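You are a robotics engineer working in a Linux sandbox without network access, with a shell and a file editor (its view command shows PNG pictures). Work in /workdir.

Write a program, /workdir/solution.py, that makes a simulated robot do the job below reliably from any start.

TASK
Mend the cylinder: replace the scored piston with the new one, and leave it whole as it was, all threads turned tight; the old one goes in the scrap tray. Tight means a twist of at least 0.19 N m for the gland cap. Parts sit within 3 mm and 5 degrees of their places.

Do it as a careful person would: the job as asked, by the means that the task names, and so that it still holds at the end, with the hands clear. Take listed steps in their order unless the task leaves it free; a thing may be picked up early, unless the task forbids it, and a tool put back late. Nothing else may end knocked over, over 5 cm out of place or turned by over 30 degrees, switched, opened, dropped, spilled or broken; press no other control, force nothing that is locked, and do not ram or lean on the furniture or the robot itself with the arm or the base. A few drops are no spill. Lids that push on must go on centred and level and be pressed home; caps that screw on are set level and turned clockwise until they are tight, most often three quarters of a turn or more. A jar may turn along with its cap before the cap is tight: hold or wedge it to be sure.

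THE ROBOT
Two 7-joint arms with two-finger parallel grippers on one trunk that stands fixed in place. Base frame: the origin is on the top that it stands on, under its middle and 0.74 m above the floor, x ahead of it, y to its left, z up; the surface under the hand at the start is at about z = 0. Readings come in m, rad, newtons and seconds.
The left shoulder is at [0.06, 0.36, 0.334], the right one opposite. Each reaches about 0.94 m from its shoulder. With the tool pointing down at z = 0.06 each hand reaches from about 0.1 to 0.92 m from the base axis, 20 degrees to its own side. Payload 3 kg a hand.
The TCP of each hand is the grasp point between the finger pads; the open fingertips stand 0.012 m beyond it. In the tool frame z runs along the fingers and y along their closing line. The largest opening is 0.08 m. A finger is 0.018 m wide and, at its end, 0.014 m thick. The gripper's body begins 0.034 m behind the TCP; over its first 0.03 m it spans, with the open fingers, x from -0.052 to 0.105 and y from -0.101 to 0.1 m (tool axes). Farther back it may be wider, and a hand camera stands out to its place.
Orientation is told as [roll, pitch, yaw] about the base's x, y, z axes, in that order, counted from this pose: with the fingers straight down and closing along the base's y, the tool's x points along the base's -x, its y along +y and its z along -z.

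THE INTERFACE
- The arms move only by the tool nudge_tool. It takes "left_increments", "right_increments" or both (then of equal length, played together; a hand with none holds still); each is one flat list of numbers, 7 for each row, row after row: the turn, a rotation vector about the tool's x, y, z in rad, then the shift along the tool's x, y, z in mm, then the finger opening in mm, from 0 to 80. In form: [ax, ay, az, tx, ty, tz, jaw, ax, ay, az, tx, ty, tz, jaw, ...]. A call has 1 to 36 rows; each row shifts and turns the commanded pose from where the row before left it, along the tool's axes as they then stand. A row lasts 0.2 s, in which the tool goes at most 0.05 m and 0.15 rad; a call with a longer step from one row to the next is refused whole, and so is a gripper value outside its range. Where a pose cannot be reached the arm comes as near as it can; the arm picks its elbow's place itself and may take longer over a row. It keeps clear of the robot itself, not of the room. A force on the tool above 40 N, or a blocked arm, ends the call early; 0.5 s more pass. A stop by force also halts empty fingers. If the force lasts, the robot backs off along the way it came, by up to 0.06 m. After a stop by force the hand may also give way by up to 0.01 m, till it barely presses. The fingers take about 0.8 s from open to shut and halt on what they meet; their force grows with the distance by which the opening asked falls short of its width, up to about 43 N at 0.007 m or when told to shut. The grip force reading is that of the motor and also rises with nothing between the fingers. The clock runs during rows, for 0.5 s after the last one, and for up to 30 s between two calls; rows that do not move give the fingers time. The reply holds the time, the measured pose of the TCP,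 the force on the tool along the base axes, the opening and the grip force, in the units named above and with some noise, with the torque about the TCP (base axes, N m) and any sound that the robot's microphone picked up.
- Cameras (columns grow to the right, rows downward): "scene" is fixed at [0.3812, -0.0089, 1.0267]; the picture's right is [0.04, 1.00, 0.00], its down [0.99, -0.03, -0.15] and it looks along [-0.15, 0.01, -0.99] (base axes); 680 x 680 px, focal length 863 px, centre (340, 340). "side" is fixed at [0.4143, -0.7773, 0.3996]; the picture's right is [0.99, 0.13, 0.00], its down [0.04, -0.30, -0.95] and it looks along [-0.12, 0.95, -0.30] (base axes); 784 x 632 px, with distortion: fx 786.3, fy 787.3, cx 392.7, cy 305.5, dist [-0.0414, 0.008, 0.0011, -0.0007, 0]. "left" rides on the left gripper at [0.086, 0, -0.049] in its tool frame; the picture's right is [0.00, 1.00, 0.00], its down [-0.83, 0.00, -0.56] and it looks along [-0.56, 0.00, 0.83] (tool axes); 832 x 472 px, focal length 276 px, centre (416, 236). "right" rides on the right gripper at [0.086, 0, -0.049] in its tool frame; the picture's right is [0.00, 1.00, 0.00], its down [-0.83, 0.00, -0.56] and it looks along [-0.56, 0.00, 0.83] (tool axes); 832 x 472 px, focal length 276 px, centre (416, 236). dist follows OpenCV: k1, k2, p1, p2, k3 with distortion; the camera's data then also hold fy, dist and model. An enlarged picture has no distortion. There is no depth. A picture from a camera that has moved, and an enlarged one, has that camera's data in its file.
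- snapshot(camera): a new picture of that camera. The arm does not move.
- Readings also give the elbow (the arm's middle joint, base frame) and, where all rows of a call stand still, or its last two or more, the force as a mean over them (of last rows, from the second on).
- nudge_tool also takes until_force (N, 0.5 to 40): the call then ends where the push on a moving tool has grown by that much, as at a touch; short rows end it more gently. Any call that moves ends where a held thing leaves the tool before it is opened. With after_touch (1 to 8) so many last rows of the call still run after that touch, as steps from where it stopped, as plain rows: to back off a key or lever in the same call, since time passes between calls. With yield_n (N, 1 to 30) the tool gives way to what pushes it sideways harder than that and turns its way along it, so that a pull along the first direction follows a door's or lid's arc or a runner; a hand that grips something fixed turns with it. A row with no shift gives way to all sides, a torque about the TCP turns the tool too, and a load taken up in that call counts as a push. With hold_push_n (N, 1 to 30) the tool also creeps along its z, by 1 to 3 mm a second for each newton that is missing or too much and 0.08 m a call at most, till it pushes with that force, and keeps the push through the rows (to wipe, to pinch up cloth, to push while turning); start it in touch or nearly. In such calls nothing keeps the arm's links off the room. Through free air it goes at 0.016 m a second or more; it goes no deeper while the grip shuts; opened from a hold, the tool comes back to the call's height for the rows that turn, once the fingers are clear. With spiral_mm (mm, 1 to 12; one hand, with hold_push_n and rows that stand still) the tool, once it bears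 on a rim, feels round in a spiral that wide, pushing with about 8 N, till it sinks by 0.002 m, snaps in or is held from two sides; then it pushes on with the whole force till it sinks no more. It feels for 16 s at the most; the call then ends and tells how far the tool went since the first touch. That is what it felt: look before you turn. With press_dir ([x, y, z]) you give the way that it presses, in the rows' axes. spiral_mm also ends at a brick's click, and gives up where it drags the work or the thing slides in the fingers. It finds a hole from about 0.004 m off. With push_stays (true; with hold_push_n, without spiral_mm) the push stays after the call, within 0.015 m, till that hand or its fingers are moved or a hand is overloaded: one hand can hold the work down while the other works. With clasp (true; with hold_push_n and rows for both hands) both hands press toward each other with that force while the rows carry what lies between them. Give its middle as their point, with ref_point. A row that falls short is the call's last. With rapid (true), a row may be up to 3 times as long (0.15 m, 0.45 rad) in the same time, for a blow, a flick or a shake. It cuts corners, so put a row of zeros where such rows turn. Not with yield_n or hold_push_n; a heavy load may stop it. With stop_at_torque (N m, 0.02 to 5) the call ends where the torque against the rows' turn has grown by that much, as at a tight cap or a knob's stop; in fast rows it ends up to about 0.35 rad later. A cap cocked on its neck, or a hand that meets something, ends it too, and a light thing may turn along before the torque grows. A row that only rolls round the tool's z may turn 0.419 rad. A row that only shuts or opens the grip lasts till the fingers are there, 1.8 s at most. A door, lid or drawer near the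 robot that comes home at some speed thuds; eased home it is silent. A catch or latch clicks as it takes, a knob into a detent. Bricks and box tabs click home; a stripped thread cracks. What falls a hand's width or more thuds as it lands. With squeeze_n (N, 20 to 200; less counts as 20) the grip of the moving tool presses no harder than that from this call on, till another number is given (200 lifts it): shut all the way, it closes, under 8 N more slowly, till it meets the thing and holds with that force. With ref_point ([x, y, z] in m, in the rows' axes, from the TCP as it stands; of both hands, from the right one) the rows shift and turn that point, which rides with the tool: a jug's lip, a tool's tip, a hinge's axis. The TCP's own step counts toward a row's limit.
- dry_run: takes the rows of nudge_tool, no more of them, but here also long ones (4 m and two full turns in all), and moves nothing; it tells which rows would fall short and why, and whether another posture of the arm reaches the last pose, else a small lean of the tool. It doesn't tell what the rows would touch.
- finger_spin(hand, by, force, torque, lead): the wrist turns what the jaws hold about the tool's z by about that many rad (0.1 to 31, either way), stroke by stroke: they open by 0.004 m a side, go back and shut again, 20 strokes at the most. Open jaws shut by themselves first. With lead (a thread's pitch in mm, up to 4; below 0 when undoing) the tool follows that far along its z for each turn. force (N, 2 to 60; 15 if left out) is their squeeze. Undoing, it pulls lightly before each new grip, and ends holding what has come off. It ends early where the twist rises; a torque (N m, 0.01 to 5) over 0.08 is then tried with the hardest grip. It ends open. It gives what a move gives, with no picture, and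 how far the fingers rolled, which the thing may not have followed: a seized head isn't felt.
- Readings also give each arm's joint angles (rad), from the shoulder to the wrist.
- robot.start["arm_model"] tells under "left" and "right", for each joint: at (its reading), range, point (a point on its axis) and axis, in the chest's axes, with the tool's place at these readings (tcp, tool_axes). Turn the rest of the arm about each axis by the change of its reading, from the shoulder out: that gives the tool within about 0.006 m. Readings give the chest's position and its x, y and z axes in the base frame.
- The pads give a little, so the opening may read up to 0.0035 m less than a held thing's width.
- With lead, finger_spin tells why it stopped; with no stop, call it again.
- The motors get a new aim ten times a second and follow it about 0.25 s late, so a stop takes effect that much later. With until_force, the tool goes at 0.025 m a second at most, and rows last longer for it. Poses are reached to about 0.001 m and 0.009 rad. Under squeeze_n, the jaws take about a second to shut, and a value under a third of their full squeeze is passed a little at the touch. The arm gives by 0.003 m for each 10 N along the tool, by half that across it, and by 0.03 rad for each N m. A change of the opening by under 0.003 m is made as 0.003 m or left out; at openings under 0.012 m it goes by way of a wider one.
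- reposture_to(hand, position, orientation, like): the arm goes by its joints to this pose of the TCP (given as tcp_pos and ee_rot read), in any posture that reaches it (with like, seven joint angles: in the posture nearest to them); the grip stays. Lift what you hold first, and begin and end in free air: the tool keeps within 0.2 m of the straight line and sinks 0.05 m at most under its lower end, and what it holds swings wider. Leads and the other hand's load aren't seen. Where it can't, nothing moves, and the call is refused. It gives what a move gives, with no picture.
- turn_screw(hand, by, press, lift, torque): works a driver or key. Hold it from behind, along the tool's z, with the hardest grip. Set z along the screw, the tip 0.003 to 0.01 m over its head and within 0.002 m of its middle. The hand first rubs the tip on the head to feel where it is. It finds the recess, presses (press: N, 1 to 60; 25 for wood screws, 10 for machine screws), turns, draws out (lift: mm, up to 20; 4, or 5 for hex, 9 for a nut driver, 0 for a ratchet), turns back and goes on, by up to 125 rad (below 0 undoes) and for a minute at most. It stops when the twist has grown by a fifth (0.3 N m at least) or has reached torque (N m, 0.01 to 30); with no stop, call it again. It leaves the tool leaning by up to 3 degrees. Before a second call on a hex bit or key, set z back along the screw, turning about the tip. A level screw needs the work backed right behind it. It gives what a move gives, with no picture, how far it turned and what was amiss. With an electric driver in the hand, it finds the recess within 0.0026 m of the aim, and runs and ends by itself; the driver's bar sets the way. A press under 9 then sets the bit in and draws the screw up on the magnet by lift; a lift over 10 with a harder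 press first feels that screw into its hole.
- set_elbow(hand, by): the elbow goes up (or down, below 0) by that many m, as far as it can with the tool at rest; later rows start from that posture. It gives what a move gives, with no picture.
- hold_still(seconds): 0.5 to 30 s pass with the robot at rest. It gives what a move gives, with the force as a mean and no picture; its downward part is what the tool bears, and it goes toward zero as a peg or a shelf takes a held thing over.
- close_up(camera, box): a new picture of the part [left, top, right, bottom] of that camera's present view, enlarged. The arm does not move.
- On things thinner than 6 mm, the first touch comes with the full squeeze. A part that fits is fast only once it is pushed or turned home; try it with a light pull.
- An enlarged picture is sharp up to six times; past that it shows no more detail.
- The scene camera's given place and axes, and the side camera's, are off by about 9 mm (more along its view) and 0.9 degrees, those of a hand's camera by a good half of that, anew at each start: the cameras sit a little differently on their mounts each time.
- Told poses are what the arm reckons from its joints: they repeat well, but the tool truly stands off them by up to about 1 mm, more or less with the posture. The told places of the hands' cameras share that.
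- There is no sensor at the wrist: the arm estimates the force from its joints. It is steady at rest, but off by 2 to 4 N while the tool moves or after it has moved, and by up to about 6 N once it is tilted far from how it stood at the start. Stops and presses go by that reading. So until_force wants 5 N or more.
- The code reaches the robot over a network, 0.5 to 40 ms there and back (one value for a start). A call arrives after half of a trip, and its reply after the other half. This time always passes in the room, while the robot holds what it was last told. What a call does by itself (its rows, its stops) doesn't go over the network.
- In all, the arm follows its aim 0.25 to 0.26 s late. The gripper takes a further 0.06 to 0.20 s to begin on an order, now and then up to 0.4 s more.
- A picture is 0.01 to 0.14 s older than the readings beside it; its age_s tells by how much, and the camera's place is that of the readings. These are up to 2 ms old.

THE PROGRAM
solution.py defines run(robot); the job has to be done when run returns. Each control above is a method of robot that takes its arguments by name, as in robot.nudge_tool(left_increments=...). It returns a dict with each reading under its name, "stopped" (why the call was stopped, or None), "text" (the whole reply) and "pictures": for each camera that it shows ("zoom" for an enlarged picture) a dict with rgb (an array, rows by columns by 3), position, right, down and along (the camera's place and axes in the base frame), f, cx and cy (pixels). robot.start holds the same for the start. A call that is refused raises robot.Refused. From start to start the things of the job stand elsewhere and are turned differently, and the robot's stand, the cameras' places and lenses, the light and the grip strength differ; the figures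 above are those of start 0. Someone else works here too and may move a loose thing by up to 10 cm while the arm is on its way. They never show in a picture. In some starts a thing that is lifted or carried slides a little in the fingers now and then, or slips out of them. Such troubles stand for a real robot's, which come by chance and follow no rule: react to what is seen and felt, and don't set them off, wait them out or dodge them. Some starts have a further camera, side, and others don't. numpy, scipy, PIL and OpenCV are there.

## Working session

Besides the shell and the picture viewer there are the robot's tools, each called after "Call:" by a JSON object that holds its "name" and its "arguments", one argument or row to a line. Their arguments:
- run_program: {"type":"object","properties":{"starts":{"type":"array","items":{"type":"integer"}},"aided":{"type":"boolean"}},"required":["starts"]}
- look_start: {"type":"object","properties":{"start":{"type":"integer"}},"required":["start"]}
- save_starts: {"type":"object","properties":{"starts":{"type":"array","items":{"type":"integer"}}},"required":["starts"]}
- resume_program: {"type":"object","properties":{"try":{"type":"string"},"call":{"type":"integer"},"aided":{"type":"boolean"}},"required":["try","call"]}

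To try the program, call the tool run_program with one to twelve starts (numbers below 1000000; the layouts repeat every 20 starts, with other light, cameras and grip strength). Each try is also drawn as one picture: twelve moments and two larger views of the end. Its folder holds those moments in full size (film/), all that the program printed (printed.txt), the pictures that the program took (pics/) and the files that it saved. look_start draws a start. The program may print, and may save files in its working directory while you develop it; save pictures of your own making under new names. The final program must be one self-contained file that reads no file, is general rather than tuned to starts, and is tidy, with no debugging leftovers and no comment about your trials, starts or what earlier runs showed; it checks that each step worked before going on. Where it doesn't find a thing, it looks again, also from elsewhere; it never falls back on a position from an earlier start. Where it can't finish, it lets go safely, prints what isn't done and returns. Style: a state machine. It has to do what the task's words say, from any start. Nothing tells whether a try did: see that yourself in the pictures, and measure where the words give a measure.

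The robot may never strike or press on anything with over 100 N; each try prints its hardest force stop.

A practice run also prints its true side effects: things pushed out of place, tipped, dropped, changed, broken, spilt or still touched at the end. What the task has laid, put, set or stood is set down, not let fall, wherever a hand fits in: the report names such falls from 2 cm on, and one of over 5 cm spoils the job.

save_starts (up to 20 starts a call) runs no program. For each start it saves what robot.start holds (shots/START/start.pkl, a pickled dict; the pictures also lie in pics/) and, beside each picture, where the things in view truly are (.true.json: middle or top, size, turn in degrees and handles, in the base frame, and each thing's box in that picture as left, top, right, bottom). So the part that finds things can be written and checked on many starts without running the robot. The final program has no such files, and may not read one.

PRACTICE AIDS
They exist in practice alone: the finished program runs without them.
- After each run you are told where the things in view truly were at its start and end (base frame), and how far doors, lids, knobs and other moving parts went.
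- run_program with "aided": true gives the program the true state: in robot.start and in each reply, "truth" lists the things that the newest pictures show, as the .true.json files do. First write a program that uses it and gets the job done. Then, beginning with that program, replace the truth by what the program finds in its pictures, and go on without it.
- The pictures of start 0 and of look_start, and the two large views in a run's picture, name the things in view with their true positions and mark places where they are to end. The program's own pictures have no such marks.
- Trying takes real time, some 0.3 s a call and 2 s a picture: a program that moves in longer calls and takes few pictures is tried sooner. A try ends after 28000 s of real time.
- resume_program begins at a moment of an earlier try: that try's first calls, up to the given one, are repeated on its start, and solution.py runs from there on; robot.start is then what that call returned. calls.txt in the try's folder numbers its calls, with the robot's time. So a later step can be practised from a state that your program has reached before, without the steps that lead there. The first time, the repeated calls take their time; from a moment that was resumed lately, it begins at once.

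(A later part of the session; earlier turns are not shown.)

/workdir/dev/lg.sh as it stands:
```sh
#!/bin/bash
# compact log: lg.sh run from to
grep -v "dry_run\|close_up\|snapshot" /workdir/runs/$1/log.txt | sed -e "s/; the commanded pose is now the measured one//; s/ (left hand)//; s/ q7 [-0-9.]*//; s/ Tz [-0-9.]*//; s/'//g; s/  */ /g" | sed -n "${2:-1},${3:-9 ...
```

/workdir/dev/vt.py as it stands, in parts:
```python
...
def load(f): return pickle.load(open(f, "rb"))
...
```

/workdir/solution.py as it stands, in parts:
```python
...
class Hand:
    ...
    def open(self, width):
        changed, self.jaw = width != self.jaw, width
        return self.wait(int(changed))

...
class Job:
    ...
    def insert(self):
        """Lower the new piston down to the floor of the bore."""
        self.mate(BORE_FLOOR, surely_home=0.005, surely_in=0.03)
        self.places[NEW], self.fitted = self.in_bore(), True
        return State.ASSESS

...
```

Call:
{"name": "run_program", "arguments": {
  "starts": [621,624,644,625,627,628,633,634,638,622],
  "aided": true
}}

```text
start 621: the program ran to its end; ended at 521 s after 307 calls; force stops 0; side effects: none; picture: runs/038_start621/film.png
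truly, at the start (base frame, m): new piston middle [0.256, -0.097, 0.047], turned 63.0 degrees; gland cap middle [0.335, 0.0, 0.087], turned -90.0 degrees; scored piston middle [0.335, 0.0, 0.073], turned -90.0 degrees; scrap tray top [0.37, 0.22, 0.004], turned -90.0 degrees; leaflet middle [0.623, -0.053, 0.133], turned -101.0 degrees; scrap tray middle [0.37, 0.22, 0.018], turned -90.0 degrees
truly, at the end (base frame, m): new piston middle [0.335, 0.0, 0.073], turned 62.0 degrees; gland cap middle [0.335, 0.0, 0.087], turned -161.0 degrees; scored piston middle [0.371, 0.22, 0.051], turned -90.0 degrees; scrap tray top [0.37, 0.22, 0.004], turned -90.0 degrees; leaflet middle [0.623, -0.053, 0.133], turned -101.0 degrees; scrap tray middle [0.37, 0.22, 0.018], turned -90.0 degrees
The cap is down and bears a twist of 0.91 N m.
Done: the new piston is in, the cap is tight and the scored piston is in the scrap tray.
prep asse meas asse unsc put_ asse take scra asse take inse asse take LAY put_ asse take REV FLIP put_ asse take put_ asse take put_ asse take put_ asse take seat tigh tw0.91 asse calls 307 t 520.5

start 624: the program ran to its end; ended at 450 s after 309 calls; force stops 0; side effects: none; picture: runs/038_start624/film.png
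truly, at the start (base frame, m): new piston middle [0.174, -0.254, 0.047], turned -82.0 degrees; gland cap middle [0.285, -0.1, 0.087], turned -90.0 degrees; scored piston middle [0.285, -0.1, 0.073], turned -90.0 degrees; scrap tray top [0.32, 0.12, 0.004], turned -90.0 degrees; leaflet middle [0.555, -0.104, 0.133], turned -77.0 degrees; scrap tray middle [0.32, 0.12, 0.018], turned -90.0 degrees
truly, at the end (base frame, m): new piston middle [0.285, -0.1, 0.073], turned -81.0 degrees; gland cap middle [0.285, -0.1, 0.087], turned 156.0 degrees; scored piston middle [0.323, 0.124, 0.051], turned -90.0 degrees; scrap tray top [0.32, 0.12, 0.004], turned -90.0 degrees; leaflet middle [0.555, -0.104, 0.133], turned -77.0 degrees; scrap tray middle [0.32, 0.12, 0.018], turned -90.0 degrees
TAKE: the gland cap is not where it was
The cap is down and bears a twist of 0.87 N m.
Done: the new piston is in, the cap is tight and the scored piston is in the scrap tray.
prep asse meas asse unsc put_ asse take scra asse take inse asse take LAY put_ asse take REV FLIP put_ asse take reco asse take put_ asse take put_ asse take seat tigh tw0.87 asse calls 309 t 449.4

start 644: the program ran to its end; ended at 504 s after 337 calls; force stops 0; side effects: none; picture: runs/038_start644/film.png
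truly, at the start (base frame, m): new piston middle [0.174, -0.254, 0.047], turned -82.0 degrees; gland cap middle [0.285, -0.1, 0.087], turned -90.0 degrees; scored piston middle [0.285, -0.1, 0.073], turned -90.0 degrees; scrap tray top [0.32, 0.12, 0.004], turned -90.0 degrees; leaflet middle [0.555, -0.104, 0.133], turned -77.0 degrees
truly, at the end (base frame, m): new piston middle [0.285, -0.1, 0.073], turned -82.0 degrees; gland cap middle [0.285, -0.1, 0.087], turned -44.0 degrees; scored piston middle [0.321, 0.123, 0.051], turned -90.0 degrees; scrap tray top [0.32, 0.12, 0.004], turned -90.0 degrees; scrap tray middle [0.32, 0.12, 0.018], turned -90.0 degrees; leaflet middle [0.564, -0.115, 0.133], turned -79.0 degrees
The cap is down and bears a twist of 0.44 N m.
Done: the new piston is in, the cap is tight and the scored piston is in the scrap tray.
prep asse meas asse unsc put_ asse take scra asse take inse asse take LAY put_ asse take put_ asse take REV FLIP put_ asse take put_ asse take put_ asse take seat tigh tw0.44 asse calls 337 t 503.7

start 625: the program ran to its end; ended at 479 s after 251 calls; force stops 0; side effects: none; picture: runs/038_start625/film.png
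truly, at the start (base frame, m): new piston middle [0.34, -0.274, 0.047], turned -86.0 degrees; gland cap middle [0.235, -0.1, 0.087], turned -90.0 degrees; scored piston middle [0.235, -0.1, 0.073], turned -90.0 degrees; scrap tray top [0.27, 0.12, 0.004], turned -90.0 degrees; leaflet middle [0.54, -0.179, 0.133], turned -99.0 degrees
truly, at the end (base frame, m): new piston middle [0.235, -0.1, 0.073], turned -86.0 degrees; gland cap middle [0.235, -0.1, 0.087], turned -113.0 degrees; scored piston middle [0.271, 0.125, 0.051], turned -90.0 degrees; scrap tray top [0.27, 0.12, 0.004], turned -90.0 degrees; scrap tray middle [0.27, 0.12, 0.018], turned -90.0 degrees; leaflet middle [0.54, -0.179, 0.133], turned -99.0 degrees
TAKE: stopped in row 7 (left hand): the held thing left the tool; the commanded pose is now the measured one
The cap is down and bears a twist of 0.40 N m.
Done: the new piston is in, the cap is tight and the scored piston is in the scrap tray.
prep asse meas asse unsc put_ asse take scra asse take inse asse take LAY put_ asse take REV take REV FLIP put_ asse take reco asse take put_ asse take put_ asse take seat tigh tw0.40 asse calls 251 t 478.9

start 627: the program ran to its end; ended at 547 s after 303 calls; force stops 0; side effects: none; picture: runs/038_start627/film.png
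truly, at the start (base frame, m): new piston middle [0.313, -0.177, 0.047], turned 158.0 degrees; gland cap middle [0.335, -0.05, 0.087], turned -90.0 degrees; scored piston middle [0.335, -0.05, 0.073], turned -90.0 degrees; scrap tray top [0.37, 0.17, 0.004], turned -90.0 degrees; leaflet middle [0.644, 0.017, 0.133], turned -92.0 degrees; scrap tray middle [0.37, 0.17, 0.018], turned -90.0 degrees
truly, at the end (base frame, m): new piston middle [0.335, -0.05, 0.073], turned 158.0 degrees; gland cap middle [0.335, -0.05, 0.087], turned -58.0 degrees; scored piston middle [0.371, 0.175, 0.051], turned -90.0 degrees; scrap tray top [0.37, 0.17, 0.004], turned -90.0 degrees; scrap tray middle [0.37, 0.17, 0.018], turned -90.0 degrees; leaflet middle [0.644, 0.017, 0.133], turned -92.0 degrees
TAKE: stopped in row 5 (left hand): the held thing left the tool; the commanded pose is now the measured one
The cap is down and bears a twist of 0.87 N m.
Done: the new piston is in, the cap is tight and the scored piston is in the scrap tray.
prep asse meas asse unsc put_ asse take scra asse take inse asse take LAY put_ asse take REV FLIP put_ asse take put_ asse take reco asse take put_ asse take put_ asse take seat tigh tw0.87 asse calls 303 t 546.7

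start 628: the program ran to its end; ended at 496 s after 264 calls; force stops 0; side effects: none; picture: runs/038_start628/film.png
truly, at the start (base frame, m): new piston middle [0.373, -0.07, 0.047], turned 2.0 degrees; gland cap middle [0.285, 0.05, 0.087], turned -90.0 degrees; scored piston middle [0.285, 0.05, 0.073], turned -90.0 degrees; scrap tray top [0.32, 0.27, 0.004], turned -90.0 degrees; leaflet middle [0.556, 0.114, 0.133], turned -90.0 degrees; scrap tray middle [0.32, 0.27, 0.018], turned -90.0 degrees
truly, at the end (base frame, m): new piston middle [0.285, 0.05, 0.073], turned 2.0 degrees; gland cap middle [0.285, 0.05, 0.087], turned 168.0 degrees; scored piston middle [0.339, 0.241, 0.051], turned -93.0 degrees; scrap tray top [0.32, 0.27, 0.004], turned -90.0 degrees; leaflet middle [0.556, 0.114, 0.133], turned -90.0 degrees
TAKE: stopped in row 5 (left hand): the held thing left the tool; the commanded pose is now the measured one
The cap is down and bears a twist of 0.56 N m.
Done: the new piston is in, the cap is tight and the scored piston is in the scrap tray.
prep asse meas asse unsc put_ asse take reco asse take scra asse take inse asse take LAY put_ asse take put_ asse take REV FLIP put_ asse take put_ asse take put_ asse take seat tigh tw-0.04 tw0.56 asse calls 264 t 495.3

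start 633: the program ran to its end; ended at 517 s after 411 calls; force stops 0; side effects: none; picture: runs/038_start633/film.png
truly, at the start (base frame, m): new piston middle [0.23, -0.202, 0.047], turned 123.0 degrees; gland cap middle [0.335, -0.05, 0.087], turned -90.0 degrees; scored piston middle [0.335, -0.05, 0.073], turned -90.0 degrees; scrap tray top [0.37, 0.17, 0.004], turned -90.0 degrees; leaflet middle [0.513, -0.179, 0.133], turned -92.0 degrees; scrap tray middle [0.37, 0.17, 0.018], turned -90.0 degrees
truly, at the end (base frame, m): new piston middle [0.335, -0.05, 0.073], turned 124.0 degrees; gland cap middle [0.335, -0.05, 0.087], turned -80.0 degrees; scored piston middle [0.375, 0.173, 0.051], turned -90.0 degrees; scrap tray top [0.37, 0.17, 0.004], turned -90.0 degrees; leaflet middle [0.513, -0.179, 0.133], turned -92.0 degrees; scrap tray middle [0.37, 0.17, 0.018], turned -90.0 degrees
The cap is down and bears a twist of 0.45 N m.
Done: the new piston is in, the cap is tight and the scored piston is in the scrap tray.
prep asse meas asse unsc put_ asse take scra asse take inse asse take LAY put_ asse take put_ asse take REV FLIP put_ asse take put_ asse take put_ asse take seat tigh tw0.45 asse calls 411 t 516.5

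start 634: the program ran to its end; ended at 551 s after 393 calls; force stops 0; side effects: none; picture: runs/038_start634/film.png
truly, at the start (base frame, m): new piston middle [0.249, -0.195, 0.047], turned 17.0 degrees; gland cap middle [0.235, -0.1, 0.087], turned -90.0 degrees; scored piston middle [0.235, -0.1, 0.073], turned -90.0 degrees; scrap tray top [0.27, 0.12, 0.004], turned -90.0 degrees; leaflet middle [0.521, -0.02, 0.133], turned -83.0 degrees; scrap tray middle [0.27, 0.12, 0.018], turned -90.0 degrees
truly, at the end (base frame, m): new piston middle [0.235, -0.1, 0.073], turned 16.0 degrees; gland cap middle [0.235, -0.1, 0.087], turned -70.0 degrees; scored piston middle [0.27, 0.125, 0.051], turned -90.0 degrees; scrap tray top [0.27, 0.12, 0.004], turned -90.0 degrees; leaflet middle [0.521, -0.02, 0.133], turned -83.0 degrees; scrap tray middle [0.27, 0.12, 0.018], turned -90.0 degrees
TAKE: the gland cap is not where it was
TAKE: the arm fell short
RECOVER: the arm fell short
The cap is down and bears a twist of 0.88 N m.
Done: the new piston is in, the cap is tight and the scored piston is in the scrap tray.
prep asse meas asse unsc put_ asse take scra asse take inse asse take LAY put_ asse take REV FLIP put_ asse take reco asse take put_ asse take reco rele asse take put_ asse take seat tigh tw-0.03 tw0.34 tw0.88 asse calls 393 t 550.2

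start 638: the program ran to its end; ended at 564 s after 341 calls; force stops 0; side effects: none; picture: runs/038_start638/film.png
truly, at the start (base frame, m): new piston middle [0.449, -0.025, 0.047], turned -172.0 degrees; gland cap middle [0.335, 0.0, 0.087], turned -90.0 degrees; scored piston middle [0.335, 0.0, 0.073], turned -90.0 degrees; scrap tray top [0.37, 0.22, 0.004], turned -90.0 degrees; leaflet middle [0.609, -0.077, 0.133], turned -87.0 degrees; scrap tray middle [0.37, 0.22, 0.018], turned -90.0 degrees
truly, at the end (base frame, m): new piston middle [0.335, 0.0, 0.073], turned -163.0 degrees; gland cap middle [0.335, 0.0, 0.087], turned -101.0 degrees; scored piston middle [0.371, 0.223, 0.051], turned -89.0 degrees; scrap tray top [0.37, 0.22, 0.004], turned -90.0 degrees; leaflet middle [0.609, -0.077, 0.133], turned -87.0 degrees; scrap tray middle [0.37, 0.22, 0.018], turned -90.0 degrees
TAKE: stopped in row 4 (left hand): the held thing left the tool; the commanded pose is now the measured one
TAKE: stopped in row 4 (left hand): the held thing left the tool; the commanded pose is now the measured one
TAKE: stopped in row 4 (left hand): the held thing left the tool; the commanded pose is now the measured one
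The cap is down and bears a twist of 0.66 N m.
Done: the new piston is in, the cap is tight and the scored piston is in the scrap tray.
prep asse meas asse unsc put_ asse take reco asse take scra asse take reco asse take reco asse take inse asse take LAY put_ asse take REV FLIP put_ asse take put_ asse take put_ asse take seat tigh tw0.66 asse calls 341 t 563.1

start 622: the program ran to its end; ended at 505 s after 280 calls; force stops 0; side effects: none; picture: runs/038_start622/film.png
truly, at the start (base frame, m): new piston middle [0.226, -0.187, 0.047], turned -146.0 degrees; gland cap middle [0.285, 0.0, 0.087], turned -90.0 degrees; scored piston middle [0.285, 0.0, 0.073], turned -90.0 degrees; scrap tray top [0.32, 0.22, 0.004], turned -90.0 degrees; leaflet middle [0.557, -0.1, 0.133], turned -107.0 degrees; scrap tray middle [0.32, 0.22, 0.018], turned -90.0 degrees
truly, at the end (base frame, m): new piston middle [0.285, 0.0, 0.073], turned -146.0 degrees; gland cap middle [0.285, 0.0, 0.087], turned -134.0 degrees; scored piston middle [0.341, 0.222, 0.051], turned -90.0 degrees; scrap tray top [0.32, 0.22, 0.004], turned -90.0 degrees; leaflet middle [0.557, -0.1, 0.133], turned -107.0 degrees; scrap tray middle [0.32, 0.22, 0.018], turned -90.0 degrees
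TAKE: the gland cap is not where it was
The cap is down and bears a twist of 0.65 N m.
Done: the new piston is in, the cap is tight and the scored piston is in the scrap tray.
prep asse meas asse unsc put_ asse take scra asse take inse asse take LAY put_ asse take reco asse take put_ asse take REV take REV FLIP put_ asse take put_ asse take take put_ asse take seat tigh tw0.65 asse calls 280 t 504.4
```

```bash
cd /workdir; dev/lg.sh 038_start644 1 3000 200 | grep -v "fit_level\|fit_fallen" | grep -B14 -A3 "!!! leaflet"; echo ------; dev/lg.sh 038_start634 1 3000 200 | grep -v "fit_level\|fit_fallen" | grep -B14 -A12 "fell short" | head -70
```

```text
 !!! gland cap world [ 0.377 -0.324 0.029] -> [ 0.322 -0.308 0.013] rel [0.001 0. 0.004] -> [-0. -0. 0.005] tilt 180 yaw 54.0
157 l t 219.2 [0.3223, -0.3054, 0.1522] [-0.002, -0.447, -1.573] F [-0.7, 0.8, -1.0] op 0.0536 34.1 
== put_down wanted gland cap cpu 25.7
 choose cost 17.06 pos [0.4229 0.3188 0.028 ] yaw -0.39 pitch 1.02 grip (0.015, 0.054) then -0.39 
186 l t 230.3 [0.4031, 0.1978, 0.2697] [-0.32, 0.743, -0.751] F [-2.7, -1.6, -2.4] op 0.0536 34.0 
 !!! gland cap world [ 0.322 -0.308 0.147] -> [0.4 0.199 0.266] rel [-0. -0. 0.006] -> [-0. 0. 0.005] tilt 110 yaw 80.0
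187 l t 233.7 [0.4223, 0.3186, 0.1614] [-0.002, 1.028, -0.391] F [-2.2, -0.8, -2.9] op 0.0536 34.2 
 !!! gland cap world [0.4 0.199 0.266] -> [0.418 0.32 0.159] rel [-0. 0. 0.005] -> [ 0. -0. 0.005] tilt 95 yaw 75.0
188 l t 234.8 [0.4226, 0.3192, 0.0719] [0.0, 1.026, -0.391] F [-2.1, -0.6, -2.3] op 0.0536 34.2 [the left forearm leant on something, up to 9 N]
189 l {until_force: 6} t 239.1 [0.423, 0.3186, 0.0303] [0.0, 1.025, -0.391] F [-2.0, -1.0, -1.3] op 0.0536 34.2 stopped in row 19: TOUCH 
190 l t 242.0 [0.4228, 0.3188, 0.161] [0.0, 1.025, -0.391] F [-1.9, -0.5, -1.7] op 0.0696 0.0 
 !!! gland cap world [0.419 0.32 0.028] -> [0.42 0.315 0.027] rel [ 0. -0. 0.005] -> [-0.114 -0.005 0.071] tilt 90 yaw 68.0
== assess wanted gland cap cpu 28.7
191 l t 245.7 [0.2998, -0.0296, 0.3594] [-0.002, 0.18, -0.002] F [-0.8, 1.3, -1.4] op 0.0796 0.1 
 !!! leaflet world [ 0.555 -0.104 0.133] -> [ 0.562 -0.114 0.133] rel [-0.326 -0.147 -0.071] -> [-0.299 -0.084 0.176] tilt 0 yaw -78.0
 cap_on_cylinder foot [ 0.2869 -0.1035 0.0769] axis [0. 0. 1.] tilt 0 score 0.05 
197 l t 252.5 [0.3597, -0.2, 0.3408] [0.0, 0.45, -0.002] F [-1.4, -0.7, -1.2] op 0.0796 0.1 
 cap_on_cylinder foot [ 0.2835 -0.0995 0.0917] axis [0. 0. 1.] tilt 0 score 0.05 
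------
272 l t 346.3 [0.3002, -0.0305, 0.3603] [-0.002, 0.18, -0.003] F [0.9, 1.1, 0.5] op 0.0801 0.0 
 cap_on_cylinder foot [ 0.236 -0.1017 0.0931] axis [0. 0. 1.] tilt 0 score 0.04 
278 l t 354.3 [0.3307, -0.1724, 0.3398] [-0.004, 0.454, -0.002] F [1.2, 1.5, 0.4] op 0.0801 0.1 
 cap_on_cylinder foot [ 0.2313 -0.0937 0.0758] axis [0. 0. 1.] tilt 0 score 0.05 
 fit_jointly gland cap foot [0.3895 0.3702 0.0343] axis [-0.94 -0.35 -0.01] tilt 90 score 0.92 centre [0.3764 0.3653 0.0342]
== take wanted gland cap cpu 96.3
 choose cost 5.31 pos [0.3755 0.3649 0.0412] yaw 0.36 pitch -0.18 grip (0.015, 0.054) then None 
286 l t 372.4 [0.3745, 0.3656, 0.093] [0.002, -0.178, 0.36] F [0.3, 0.4, 0.3] op 0.0801 0.1 
289 l t 373.7 [0.3734, 0.3661, 0.093] [0.002, -0.178, 0.417] F [0.1, 2.1, -0.7] op 0.0801 0.1 
292 l t 375.0 [0.3729, 0.367, 0.0928] [0.002, -0.178, 0.433] F [0.0, 1.3, 0.5] op 0.0801 0.0 
293 l t 375.9 [0.3729, 0.367, 0.0928] [0.002, -0.178, 0.433] F [0.1, 1.1, 0.4] op 0.07 0.2 
294 l {until_force: 7.0} t 381.0 [0.3736, 0.367, 0.0408] [0.002, -0.178, 0.433] F [1.3, -0.1, 1.1] op 0.07 0.0 
295 l {squeeze_n: 200} t 382.6 [0.3736, 0.3669, 0.0409] [0.002, -0.178, 0.431] F [1.2, -0.1, 1.2] op 0.053 32.7 
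296 l t 385.3 [0.373, 0.3681, 0.0974] [-0.001, -0.185, 0.427] F [0.3, 1.1, -0.8] op 0.053 33.9 
 XXX Stuck(the arm fell short)
== recover wanted gland cap cpu 97.3
297 l t 386.0 [0.3729, 0.3684, 0.0976] [-0.003, -0.185, 0.427] F [0.8, 1.1, -1.0] op 0.053 33.2 
298 l t 386.7 [0.3729, 0.3684, 0.1015] [-0.003, -0.185, 0.427] F [0.6, 1.1, -1.5] op 0.053 33.1 
 XXX Stuck(the arm fell short)
== release wanted gland cap cpu 97.3
299 l {until_force: 7.0} t 390.8 [0.3744, 0.3684, 0.0609] [-0.005, -0.185, 0.427] F [0.5, 1.4, -0.6] op 0.053 32.9 
300 l t 394.0 [0.3746, 0.3674, 0.1482] [-0.005, -0.185, 0.427] F [1.3, 0.9, 0.2] op 0.07 0.1 
 !!! gland cap world [0.382 0.372 0.047] -> [0.391 0.355 0.027] rel [-0.006 0. 0.015] -> [ 0.013 -0.017 0.121] tilt 90 yaw 112.0
== assess wanted gland cap cpu 97.3
301 l t 398.4 [0.3011, -0.0298, 0.3594] [0.003, 0.183, 0.0] F [0.8, 0.4, -1.1] op 0.0801 0.1 
 cap_on_cylinder foot [ 0.2359 -0.1021 0.0852] axis [0. 0. 1.] tilt 0 score 0.04 
307 l t 406.5 [0.3844, -0.169, 0.3397] [0.004, 0.45, 0.005] F [0.0, 1.0, -0.1] op 0.0801 0.0 
 cap_on_cylinder foot [ 0.2328 -0.0986 0.0841] axis [0. 0. 1.] tilt 0 score 0.05 
 fit_jointly gland cap foot [0.3992 0.359 0.0319] axis [-0.93 -0.37 -0. ] tilt 90 score 0.91 centre [0.3861 0.3539 0.0319]
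== take wanted gland cap cpu 115.4
 choose cost 4.33 pos [0.3852 0.3535 0.0319] yaw 0.38 pitch -0.45 grip (0.015, 0.054) then None 
```

```bash
cd /workdir; ./build.sh; python3 /tmp/lint.py; wc -l solution.py; cat dev/p4_sight.py
```

```text
built
1459 lines
1458 solution.py


# ---------------------------------------------------------------- pictures

MAT, BRASS, RED, BLUE, PALE, DARK, BROWN = np.eye(7, dtype=np.float32)


def ramp(values, low, high):
    return np.clip((values - low) / (high - low), 0, 1)


def log_colours(rgb):
    """Redness and blueness against green, and brightness, all as logarithms."""
    red, green, blue = cv2.split(np.log(cv2.GaussianBlur(rgb.astype(np.float32), (0, 0), 0.8) + 6))
    return np.dstack([red - green, blue - green, green])


def sort_colours(rgb, mat):
    """How much each pixel belongs to each colour. The mat's own colour stands for the light."""
    redness, blueness, brightness = cv2.split(log_colours(rgb) - mat)
    green = 1 - ramp(np.hypot(redness, blueness), 0.09, 0.17)
    red, glare = ramp(redness, 0.6, 0.9), ramp(rgb[..., 1].astype(np.float32), 215, 245)
    brass = ramp(0.16 * glare - blueness, 0.14, 0.32) * (1 - red)
    blue = ramp(blueness - redness, 0.12, 0.32)
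    plain = np.clip(1 - green - red - brass - blue, 0, 1)
    shade = np.median(brightness[green > 0.5]) if green.mean() > 0.05 else 0.0
    light = ramp(brightness - shade, -0.25, 0.05)
    pale, dark, warm = plain * light, plain * (1 - light), ramp(redness - blueness, 0.2, 0.32)
    return np.dstack([green, brass, red, blue, pale, dark * (1 - warm), dark * warm]).astype(np.float32)


class View:
    """A picture sorted into colours, with the place of its camera."""

    def __init__(self, picture, mat, mount):
        self.colours = sort_colours(picture["rgb"], mat)
        self.focus, self.centre = picture["f"], np.array([picture["cx"], picture["cy"]]) - 0.5
        self.told_eye = np.array(picture["position"])
        self.told_axes = np.column_stack([unit(np.array(picture[key])) for key in ("right", "down", "along")])
        self.eye, self.axes = self.mounted(mount)

    def mounted(self, mount):
        """The camera's place and axes, if it sits off its told place by this shift and turn."""
        return self.told_eye + self.told_axes @ mount[:3], self.told_axes @ turn(mount[3:])

    def project(self, points):
        local = (points - self.eye) @ self.axes
        return self.centre + self.focus * local[..., :2] / np.maximum(local[..., 2:], 0.01)

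    def on_level(self, pixels, z):
        """The points at height z that these pixels show."""
        flat_rays = (np.asarray(pixels, float) - self.centre) / self.focus
        rays = flat_rays @ self.axes[:, :2].T + self.axes[:, 2]
        return self.eye + rays * (z - self.eye[2]) / np.minimum(rays[..., 2:], -0.05)

    def outlines(self, colour, least):
        """The outlines of the patches of a colour that have at least so many pixels, largest first."""
        mask = np.uint8(self.colours @ colour > 0.5)
        outlines = cv2.findContours(mask, cv2.RETR_EXTERNAL, cv2.CHAIN_APPROX_NONE)[0]
        return sorted((o[:, 0] for o in outlines if cv2.contourArea(o) >= least), key=cv2.contourArea, reverse=True)

    def blobs(self, colour, radius, least=0.12):
        """The middles of whole blobs of a colour and about this radius on the table, clearest first."""
        share, size = self.colours @ colour, int(radius * self.focus / self.eye[2]) | 1
        response = cv2.GaussianBlur(share, (0, 0), 0.5 * size) - cv2.GaussianBlur(share, (0, 0), 1.4 * size)
        peaks = (response == cv2.dilate(response, np.ones((size, size)))) & (response > least)
        peaks = np.pad(peaks[size:-size, size:-size], size)
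        return np.argwhere(peaks)[np.argsort(-response[peaks]), ::-1]

    def covered(self, pixels, points):
        """Which pixels lie within the outline of these points."""
        outline = cv2.convexHull(np.float32(self.project(points)))
        return np.array([cv2.pointPolygonTest(outline, (float(u), float(v)), False) > 0 for u, v in pixels], bool)

    def share(self, colour, points):
        """The share of these points that show a colour; those outside the picture do not."""
        pixels = np.float32(self.project(points))[None]
        return cv2.remap(self.colours @ colour, pixels, None, cv2.INTER_LINEAR).mean()


class Camera:
    """A hand's camera, with what has been learnt of its light and its mount."""

    def __init__(self, robot, name):
        self.robot, self.name = robot, name
        self.mat, self.mount = None, np.zeros(6)

    def look(self):
        picture = self.robot.snapshot(camera=self.name)["pictures"][self.name]
        if self.mat is None:
            upper_half = picture["rgb"][:len(picture["rgb"]) // 2]
            self.mat = np.median(log_colours(upper_half), axis=(0, 1))
        return View(picture, self.mat, self.mount)

    def zoom(self, view, point, radius):
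        """An enlarged picture of what lies round a point in the present view."""
        size = np.array(view.colours.shape[1::-1])
        half = int(np.clip(radius * view.focus / np.linalg.norm(point - view.eye), 40, size[1] / 2))
        middle = np.clip(view.project(point), half, size - half).astype(int)
        box = [int(edge) for edge in (*(middle - half), *(middle + half))]
        return View(self.robot.close_up(camera=self.name, box=box)["pictures"]["zoom"], self.mat, self.mount)
```

```bash
cd /workdir; cp solution.py dev/clean_039.py; mkdir -p dev/v7; cp dev/p*.py dev/v7/; grep -n "print(" solution.py; grep -c "" solution.py
```

```text
860:                print("Done: the new piston is in, the cap is tight and the scored piston is in the scrap tray.")
867:                print(f"{state.name}: {trouble}")
1027:            print("The cap does not sit on its thread.")
1045:            print("The cap is stuck short of its place.")
1047:        print(f"The cap is down and bears a twist of {twist:.2f} N m.")
1088:                print(f"While stopping: {trouble}")
1092:        print(f"Not finished: {'; '.join(left) or 'the last check was not passed'}.")
1122:            print("The new piston is not on the table: feeling for it in the bore.")
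1458
```

Call:
{"name": "run_program", "arguments": {
  "starts": [6000,6001,6002,6003,6004,6005,6006,6007,6008,6009,6010,6011]
}}

```text
start 6000: the program ran to its end; ended at 226 s after 120 calls; force stops 0; side effects: none; picture: runs/039_start6000/film.png
truly, at the start (base frame, m): new piston middle [0.381, -0.172, 0.047], turned 179.0 degrees; gland cap middle [0.285, 0.0, 0.087], turned -90.0 degrees; scored piston middle [0.285, 0.0, 0.073], turned -90.0 degrees; scrap tray top [0.32, 0.22, 0.004], turned -90.0 degrees; leaflet middle [0.601, -0.064, 0.133], turned -71.0 degrees; scrap tray middle [0.32, 0.22, 0.018], turned -90.0 degrees
truly, at the end (base frame, m): new piston middle [0.285, 0.0, 0.073], turned 179.0 degrees; gland cap middle [0.285, 0.0, 0.087], turned -19.0 degrees; scored piston middle [0.338, 0.194, 0.051], turned -90.0 degrees; scrap tray top [0.32, 0.22, 0.004], turned -90.0 degrees; leaflet middle [0.601, -0.064, 0.133], turned -71.0 degrees; scrap tray middle [0.32, 0.22, 0.018], turned -90.0 degrees
PUT_DOWN: stopped in row 9 (left hand): the held thing left the tool; the commanded pose is now the measured one
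The cap is down and bears a twist of 0.71 N m.
Done: the new piston is in, the cap is tight and the scored piston is in the scrap tray.

start 6001: the program ran to its end; ended at 303 s after 178 calls; force stops 0; side effects: none; picture: runs/039_start6001/film.png
truly, at the start (base frame, m): new piston middle [0.256, -0.097, 0.047], turned 63.0 degrees; gland cap middle [0.335, 0.0, 0.087], turned -90.0 degrees; scored piston middle [0.335, 0.0, 0.073], turned -90.0 degrees; scrap tray top [0.37, 0.22, 0.004], turned -90.0 degrees; scrap tray middle [0.37, 0.22, 0.018], turned -90.0 degrees; leaflet middle [0.623, -0.053, 0.133], turned -101.0 degrees
truly, at the end (base frame, m): new piston middle [0.335, 0.0, 0.073], turned 63.0 degrees; gland cap middle [0.335, 0.0, 0.087], turned -114.0 degrees; scored piston middle [0.37, 0.22, 0.051], turned -90.0 degrees; scrap tray top [0.37, 0.22, 0.004], turned -90.0 degrees; leaflet middle [0.623, -0.053, 0.133], turned -101.0 degrees; scrap tray middle [0.37, 0.22, 0.018], turned -90.0 degrees
The cap is down and bears a twist of 0.47 N m.
Done: the new piston is in, the cap is tight and the scored piston is in the scrap tray.

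start 6002: the program ran to its end; ended at 287 s after 185 calls; force stops 0; side effects: none; picture: runs/039_start6002/film.png
truly, at the start (base frame, m): new piston middle [0.226, -0.187, 0.047], turned -146.0 degrees; gland cap middle [0.285, 0.0, 0.087], turned -90.0 degrees; scored piston middle [0.285, 0.0, 0.073], turned -90.0 degrees; scrap tray top [0.32, 0.22, 0.004], turned -90.0 degrees; leaflet middle [0.557, -0.1, 0.133], turned -107.0 degrees
truly, at the end (base frame, m): new piston middle [0.285, 0.0, 0.073], turned -146.0 degrees; gland cap middle [0.285, 0.0, 0.087], turned -70.0 degrees; scored piston middle [0.339, 0.218, 0.051], turned -113.0 degrees; scrap tray top [0.32, 0.22, 0.004], turned -90.0 degrees; leaflet middle [0.557, -0.1, 0.133], turned -107.0 degrees; scrap tray middle [0.32, 0.22, 0.018], turned -90.0 degrees
SCRAP: stopped in row 8 (left hand): the held thing left the tool; the commanded pose is now the measured one
TAKE: stopped in row 4 (left hand): the held thing left the tool; the commanded pose is now the measured one
TAKE: stopped in row 4 (left hand): the held thing left the tool; the commanded pose is now the measured one
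The cap is down and bears a twist of 0.67 N m.
Done: the new piston is in, the cap is tight and the scored piston is in the scrap tray.

start 6003: the program ran to its end; ended at 266 s after 159 calls; force stops 0; side effects: none; picture: runs/039_start6003/film.png
truly, at the start (base frame, m): new piston middle [0.276, -0.196, 0.047], turned 123.0 degrees; gland cap middle [0.335, -0.05, 0.087], turned -90.0 degrees; scored piston middle [0.335, -0.05, 0.073], turned -90.0 degrees; scrap tray top [0.37, 0.17, 0.004], turned -90.0 degrees; leaflet middle [0.594, -0.018, 0.133], turned -75.0 degrees
truly, at the end (base frame, m): new piston middle [0.335, -0.05, 0.073], turned 123.0 degrees; gland cap middle [0.335, -0.05, 0.087], turned -90.0 degrees; scored piston middle [0.374, 0.174, 0.051], turned -91.0 degrees; scrap tray top [0.37, 0.17, 0.004], turned -90.0 degrees; leaflet middle [0.594, -0.018, 0.133], turned -75.0 degrees; scrap tray middle [0.37, 0.17, 0.018], turned -90.0 degrees
TAKE: stopped in row 4 (left hand): the held thing left the tool; the commanded pose is now the measured one
TAKE: stopped in row 5 (left hand): the held thing left the tool; the commanded pose is now the measured one
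The cap is down and bears a twist of 0.60 N m.
Done: the new piston is in, the cap is tight and the scored piston is in the scrap tray.

start 6004: the program ran to its end; ended at 230 s after 148 calls; force stops 0; side effects: none; picture: runs/039_start6004/film.png
truly, at the start (base frame, m): new piston middle [0.174, -0.254, 0.047], turned -82.0 degrees; gland cap middle [0.285, -0.1, 0.087], turned -90.0 degrees; scored piston middle [0.285, -0.1, 0.073], turned -90.0 degrees; scrap tray top [0.32, 0.12, 0.004], turned -90.0 degrees; leaflet middle [0.555, -0.104, 0.133], turned -77.0 degrees; scrap tray middle [0.32, 0.12, 0.018], turned -90.0 degrees
truly, at the end (base frame, m): new piston middle [0.285, -0.1, 0.073], turned -80.0 degrees; gland cap middle [0.285, -0.1, 0.087], turned -65.0 degrees; scored piston middle [0.321, 0.126, 0.051], turned -89.0 degrees; scrap tray top [0.32, 0.12, 0.004], turned -90.0 degrees; leaflet middle [0.555, -0.104, 0.133], turned -77.0 degrees; scrap tray middle [0.32, 0.12, 0.018], turned -90.0 degrees
The cap is down and bears a twist of 0.58 N m.
Done: the new piston is in, the cap is tight and the scored piston is in the scrap tray.

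start 6005: the program ran to its end; ended at 220 s after 124 calls; force stops 0; side effects: none; picture: runs/039_start6005/film.png
truly, at the start (base frame, m): new piston middle [0.34, -0.274, 0.047], turned -86.0 degrees; gland cap middle [0.235, -0.1, 0.087], turned -90.0 degrees; scored piston middle [0.235, -0.1, 0.073], turned -90.0 degrees; scrap tray top [0.27, 0.12, 0.004], turned -90.0 degrees; leaflet middle [0.54, -0.179, 0.133], turned -99.0 degrees
truly, at the end (base frame, m): new piston middle [0.235, -0.1, 0.073], turned -86.0 degrees; gland cap middle [0.235, -0.1, 0.087], turned -98.0 degrees; scored piston middle [0.27, 0.124, 0.051], turned -90.0 degrees; scrap tray top [0.27, 0.12, 0.004], turned -90.0 degrees; scrap tray middle [0.27, 0.12, 0.018], turned -90.0 degrees; leaflet middle [0.54, -0.179, 0.133], turned -99.0 degrees
The cap is down and bears a twist of 0.41 N m.
Done: the new piston is in, the cap is tight and the scored piston is in the scrap tray.

start 6006: the program ran to its end; ended at 230 s after 268 calls; force stops 0; side effects: none; picture: runs/039_start6006/film.png
truly, at the start (base frame, m): new piston middle [0.286, -0.237, 0.047], turned -153.0 degrees; gland cap middle [0.285, 0.0, 0.087], turned -90.0 degrees; scored piston middle [0.285, 0.0, 0.073], turned -90.0 degrees; scrap tray top [0.32, 0.22, 0.004], turned -90.0 degrees; leaflet middle [0.6, 0.05, 0.133], turned -106.0 degrees; scrap tray middle [0.32, 0.22, 0.018], turned -90.0 degrees
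truly, at the end (base frame, m): new piston middle [0.285, 0.0, 0.073], turned -153.0 degrees; gland cap middle [0.406, -0.029, 0.013], turned -50.0 degrees; scored piston middle [0.34, 0.193, 0.051], turned -91.0 degrees; scrap tray top [0.32, 0.22, 0.004], turned -90.0 degrees; leaflet middle [0.6, 0.05, 0.133], turned -106.0 degrees; scrap tray middle [0.32, 0.22, 0.018], turned -90.0 degrees
TAKE: the gland cap is not where it was
TAKE: the hand has no way to get there with the gland cap
TAKE: the hand has no way to get there with the gland cap
TAKE: the hand has no way to get there with the gland cap
TAKE: the hand has no way to get there with the gland cap
TAKE: the hand has no way to get there with the gland cap
TAKE: the hand has no way to get there with the gland cap
TAKE: the hand has no way to get there with the gland cap
TAKE: the hand has no way to get there with the gland cap
TAKE: the hand has no way to get there with the gland cap
TAKE: the hand has no way to get there with the gland cap
TAKE: the hand has no way to get there with the gland cap
TAKE: the hand has no way to get there with the gland cap
TAKE: the hand has no way to get there with the gland cap
TAKE: the hand has no way to get there with the gland cap
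TAKE: the hand has no way to get there with the gland cap
TAKE: the hand has no way to get there with the gland cap
TAKE: the hand has no way to get there with the gland cap
TAKE: the hand has no way to get there with the gland cap
TAKE: the hand has no way to get there with the gland cap
TAKE: the hand has no way to get there with the gland cap
TAKE: the hand has no way to get there with the gland cap
TAKE: the hand has no way to get there with the gland cap
TAKE: the hand has no way to get there with the gland cap
TAKE: the hand has no way to get there with the gland cap
TAKE: the hand has no way to get there with the gland cap
TAKE: the hand has no way to get there with the gland cap
TAKE: the hand has no way to get there with the gland cap
TAKE: the hand has no way to get there with the gland cap
TAKE: the hand has no way to get there with the gland cap
Not finished: the cap has not been put back and tightened.

start 6007: the program ran to its end; ended at 227 s after 125 calls; force stops 0; side effects: none; picture: runs/039_start6007/film.png
truly, at the start (base frame, m): new piston middle [0.313, -0.177, 0.047], turned 158.0 degrees; gland cap middle [0.335, -0.05, 0.087], turned -90.0 degrees; scored piston middle [0.335, -0.05, 0.073], turned -90.0 degrees; scrap tray top [0.37, 0.17, 0.004], turned -90.0 degrees; leaflet middle [0.644, 0.017, 0.133], turned -92.0 degrees; scrap tray middle [0.37, 0.17, 0.018], turned -90.0 degrees
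truly, at the end (base frame, m): new piston middle [0.335, -0.05, 0.073], turned 158.0 degrees; gland cap middle [0.335, -0.05, 0.087], turned -69.0 degrees; scored piston middle [0.372, 0.174, 0.051], turned -91.0 degrees; scrap tray top [0.37, 0.17, 0.004], turned -90.0 degrees; scrap tray middle [0.37, 0.17, 0.018], turned -90.0 degrees; leaflet middle [0.644, 0.017, 0.133], turned -92.0 degrees
The cap is down and bears a twist of 0.62 N m.
Done: the new piston is in, the cap is tight and the scored piston is in the scrap tray.

start 6008: the program ran to its end; ended at 231 s after 134 calls; force stops 0; side effects: none; picture: runs/039_start6008/film.png
truly, at the start (base frame, m): new piston middle [0.373, -0.07, 0.047], turned 2.0 degrees; gland cap middle [0.285, 0.05, 0.087], turned -90.0 degrees; scored piston middle [0.285, 0.05, 0.073], turned -90.0 degrees; scrap tray top [0.32, 0.27, 0.004], turned -90.0 degrees; leaflet middle [0.556, 0.114, 0.133], turned -90.0 degrees; scrap tray middle [0.32, 0.27, 0.018], turned -90.0 degrees
truly, at the end (base frame, m): new piston middle [0.285, 0.05, 0.073], turned 2.0 degrees; gland cap middle [0.285, 0.05, 0.087], turned -39.0 degrees; scored piston middle [0.338, 0.243, 0.051], turned -90.0 degrees; scrap tray top [0.32, 0.27, 0.004], turned -90.0 degrees; leaflet middle [0.556, 0.114, 0.133], turned -90.0 degrees
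The cap is down and bears a twist of 0.84 N m.
Done: the new piston is in, the cap is tight and the scored piston is in the scrap tray.

start 6009: the program ran to its end; ended at 223 s after 123 calls; force stops 0; side effects: none; picture: runs/039_start6009/film.png
truly, at the start (base frame, m): new piston middle [0.363, -0.161, 0.047], turned 96.0 degrees; gland cap middle [0.335, -0.05, 0.087], turned -90.0 degrees; scored piston middle [0.335, -0.05, 0.073], turned -90.0 degrees; scrap tray top [0.37, 0.17, 0.004], turned -90.0 degrees; leaflet middle [0.593, -0.168, 0.133], turned -93.0 degrees; scrap tray middle [0.37, 0.17, 0.018], turned -90.0 degrees
truly, at the end (base frame, m): new piston middle [0.335, -0.05, 0.073], turned 96.0 degrees; gland cap middle [0.335, -0.05, 0.087], turned -65.0 degrees; scored piston middle [0.372, 0.176, 0.051], turned -90.0 degrees; scrap tray top [0.37, 0.17, 0.004], turned -90.0 degrees; scrap tray middle [0.37, 0.17, 0.018], turned -90.0 degrees; leaflet middle [0.593, -0.168, 0.133], turned -93.0 degrees
The cap is down and bears a twist of 0.91 N m.
Done: the new piston is in, the cap is tight and the scored piston is in the scrap tray.

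start 6010: the program ran to its end; ended at 256 s after 128 calls; force stops 0; side effects: none; picture: runs/039_start6010/film.png
truly, at the start (base frame, m): new piston middle [0.415, -0.124, 0.047], turned 164.0 degrees; gland cap middle [0.335, -0.05, 0.087], turned -90.0 degrees; scored piston middle [0.335, -0.05, 0.073], turned -90.0 degrees; scrap tray top [0.37, 0.17, 0.004], turned -90.0 degrees; leaflet middle [0.594, 0.007, 0.133], turned -83.0 degrees; scrap tray middle [0.37, 0.17, 0.018], turned -90.0 degrees
truly, at the end (base frame, m): new piston middle [0.335, -0.05, 0.073], turned 167.0 degrees; gland cap middle [0.335, -0.05, 0.087], turned -59.0 degrees; scored piston middle [0.373, 0.172, 0.051], turned -91.0 degrees; scrap tray top [0.37, 0.17, 0.004], turned -90.0 degrees; leaflet middle [0.594, 0.007, 0.133], turned -83.0 degrees; scrap tray middle [0.37, 0.17, 0.018], turned -90.0 degrees
The cap is down and bears a twist of 0.57 N m.
Done: the new piston is in, the cap is tight and the scored piston is in the scrap tray.

start 6011: the program ran to its end; ended at 217 s after 125 calls; force stops 0; side effects: none; picture: runs/039_start6011/film.png
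truly, at the start (base frame, m): new piston middle [0.38, -0.256, 0.047], turned -132.0 degrees; gland cap middle [0.285, -0.1, 0.087], turned -90.0 degrees; scored piston middle [0.285, -0.1, 0.073], turned -90.0 degrees; scrap tray top [0.32, 0.12, 0.004], turned -90.0 degrees; leaflet middle [0.576, -0.061, 0.133], turned -103.0 degrees; scrap tray middle [0.32, 0.12, 0.018], turned -90.0 degrees
truly, at the end (base frame, m): new piston middle [0.285, -0.1, 0.073], turned -131.0 degrees; gland cap middle [0.285, -0.1, 0.087], turned -80.0 degrees; scored piston middle [0.322, 0.125, 0.051], turned -90.0 degrees; scrap tray top [0.32, 0.12, 0.004], turned -90.0 degrees; scrap tray middle [0.32, 0.12, 0.018], turned -90.0 degrees; leaflet middle [0.576, -0.061, 0.133], turned -103.0 degrees
PUT_DOWN: stopped in row 10 (left hand): the held thing left the tool; the commanded pose is now the measured one
The cap is down and bears a twist of 0.51 N m.
Done: the new piston is in, the cap is tight and the scored piston is in the scrap tray.
```

View /workdir/runs/039_start6006/film.png

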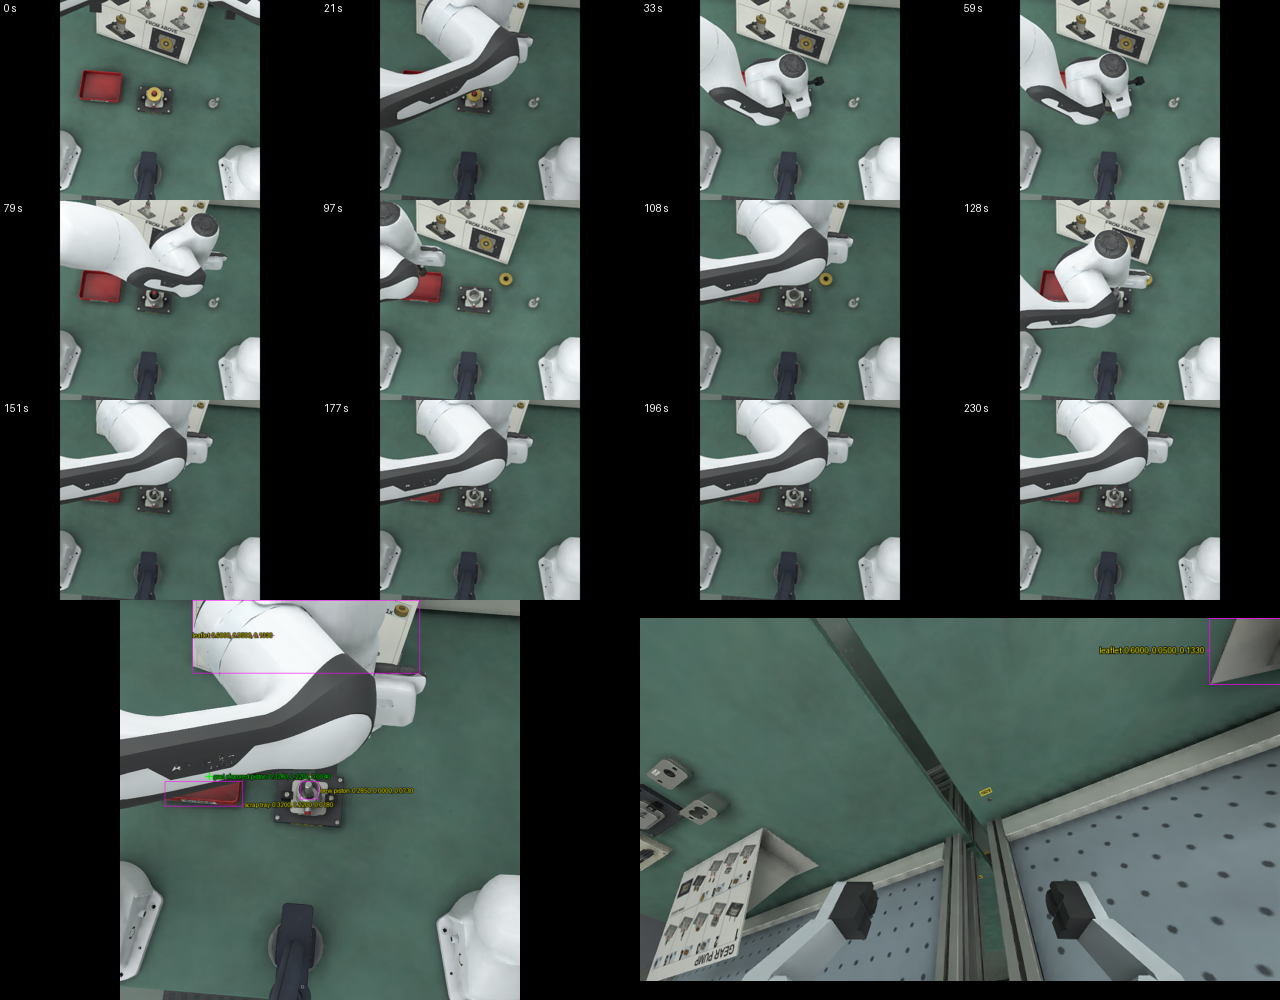

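```bash
cd /workdir; ls runs/039_start6006 runs/039_start6006/pics | head -60; sed -n 70,125p runs/039_start6006/calls.txt | cut -c1-200
```

```text
runs/039_start6006:
calls.txt
film
film.png
pics
printed.txt
solution.py

runs/039_start6006/pics:
000_left.json
000_left.png
000_right.json
000_right.png
000_scene.json
000_scene.png
000_side.json
000_side.png
004_left.json
004_left.png
005_zoom.json
005_zoom.png
008_left.json
008_left.png
009_zoom.json
009_zoom.png
012_left.json
012_left.png
013_zoom.json
013_zoom.png
014_left.json
014_left.png
015_zoom.json
015_zoom.png
018_left.json
018_left.png
019_zoom.json
019_zoom.png
020_zoom.json
020_zoom.png
022_left.json
022_left.png
023_zoom.json
023_zoom.png
047_left.json
047_left.png
054_left.json
054_left.png
055_zoom.json
055_zoom.png
056_zoom.json
056_zoom.png
057_zoom.json
057_zoom.png
058_zoom.json
058_zoom.png
070_left.json
070_left.png
077_left.json
077_left.png
078_zoom.json
70 113.2 s nudge_tool
71 113.3 s snapshot
72 113.3 s close_up
73 114.4 s nudge_tool
74 115.5 s nudge_tool
75 120.7 s nudge_tool
76 121.6 s nudge_tool
77 123.7 s nudge_tool
78 123.8 s dry_run
79 127.5 s nudge_tool
80 135.3 s nudge_tool
81 137.2 s nudge_tool
82 139.2 s nudge_tool
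83 141.9 s nudge_tool
84 142.0 s snapshot
85 142.0 s close_up
86 142.5 s close_up
87 142.7 s close_up
88 143.1 s dry_run
89 145.8 s nudge_tool
90 145.8 s snapshot
91 145.9 s close_up
92 146.8 s nudge_tool
93 148.4 s nudge_tool
94 150.7 s nudge_tool
95 150.7 s snapshot
96 150.8 s close_up
97 151.3 s close_up
98 151.4 s close_up
99 152.5 s nudge_tool
100 153.4 s nudge_tool
101 153.5 s snapshot
102 153.5 s close_up
103 153.9 s close_up
104 154.1 s close_up
105 155.1 s nudge_tool
106 156.1 s nudge_tool
107 156.1 s snapshot
108 156.2 s close_up
109 156.6 s close_up
110 156.8 s close_up
111 157.8 s nudge_tool
112 158.7 s nudge_tool
113 158.8 s snapshot
114 158.8 s close_up
115 159.2 s close_up
116 159.4 s close_up
117 160.4 s nudge_tool
118 161.3 s nudge_tool
119 161.4 s snapshot
120 161.4 s close_up
121 161.9 s close_up
122 162.0 s close_up
123 163.1 s nudge_tool
124 164.0 s nudge_tool
125 164.0 s snapshot
```

```bash
cd /workdir; cat > /tmp/r1.py <<'EOF'
import sys, json, pickle; sys.path.insert(0,'/workdir')
from solution import *
from PIL import Image
def pic(run, n):
    d=json.load(open(f'/workdir/runs/{run}/pics/{n}.json')); d['rgb']=np.array(Image.open(f'/workdir/runs/{run}/pics/{n}.png').convert('RGB')); return d
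import glob
print(sorted(glob.glob('/workdir/runs/039_start6006/pics/*left.png'))[:14])
p=pic('039_start6006','004_left'); print({k:v for k,v in p.items() if k!='rgb'})
EOF
python3 /tmp/r1.py; ls runs/039_start6006/pics | grep left.png | tr '\n' ' '
```

```text
['/workdir/runs/039_start6006/pics/000_left.png', '/workdir/runs/039_start6006/pics/004_left.png', '/workdir/runs/039_start6006/pics/008_left.png', '/workdir/runs/039_start6006/pics/012_left.png', '/workdir/runs/039_start6006/pics/014_left.png', '/workdir/runs/039_start6006/pics/018_left.png', '/workdir/runs/039_start6006/pics/022_left.png', '/workdir/runs/039_start6006/pics/047_left.png', '/workdir/runs/039_start6006/pics/054_left.png', '/workdir/runs/039_start6006/pics/070_left.png', '/workdir/runs/039_start6006/pics/077_left.png', '/workdir/runs/039_start6006/pics/084_left.png', '/workdir/runs/039_start6006/pics/087_left.png', '/workdir/runs/039_start6006/pics/104_left.png']
{'position': [0.2228, -0.0304, 0.4239], 'right': [0.0017, 1.0, 0.0008], 'down': [0.9138, -0.0019, 0.4061], 'along': [0.4061, 0.0001, -0.9138], 'f': 275.6, 'cx': 416.0, 'cy': 236.0, 'age_s': 0.048}
000_left.png 004_left.png 008_left.png 012_left.png 014_left.png 018_left.png 022_left.png 047_left.png 054_left.png 070_left.png 077_left.png 084_left.png 087_left.png 104_left.png 111_left.png 117_left.png 123_left.png 129_left.png 136_left.png 142_left.png 148_left.png 154_left.png 161_left.png 167_left.png 173_left.png 180_left.png 186_left.png 192_left.png 199_left.png 205_left.png 211_left.png 217_left.png 224_left.png 230_left.png 236_left.png 242_left.png 249_left.png 255_left.png 261_left.png 267_left.png 274_left.png 280_left.png 286_left.png 292_left.png 
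```

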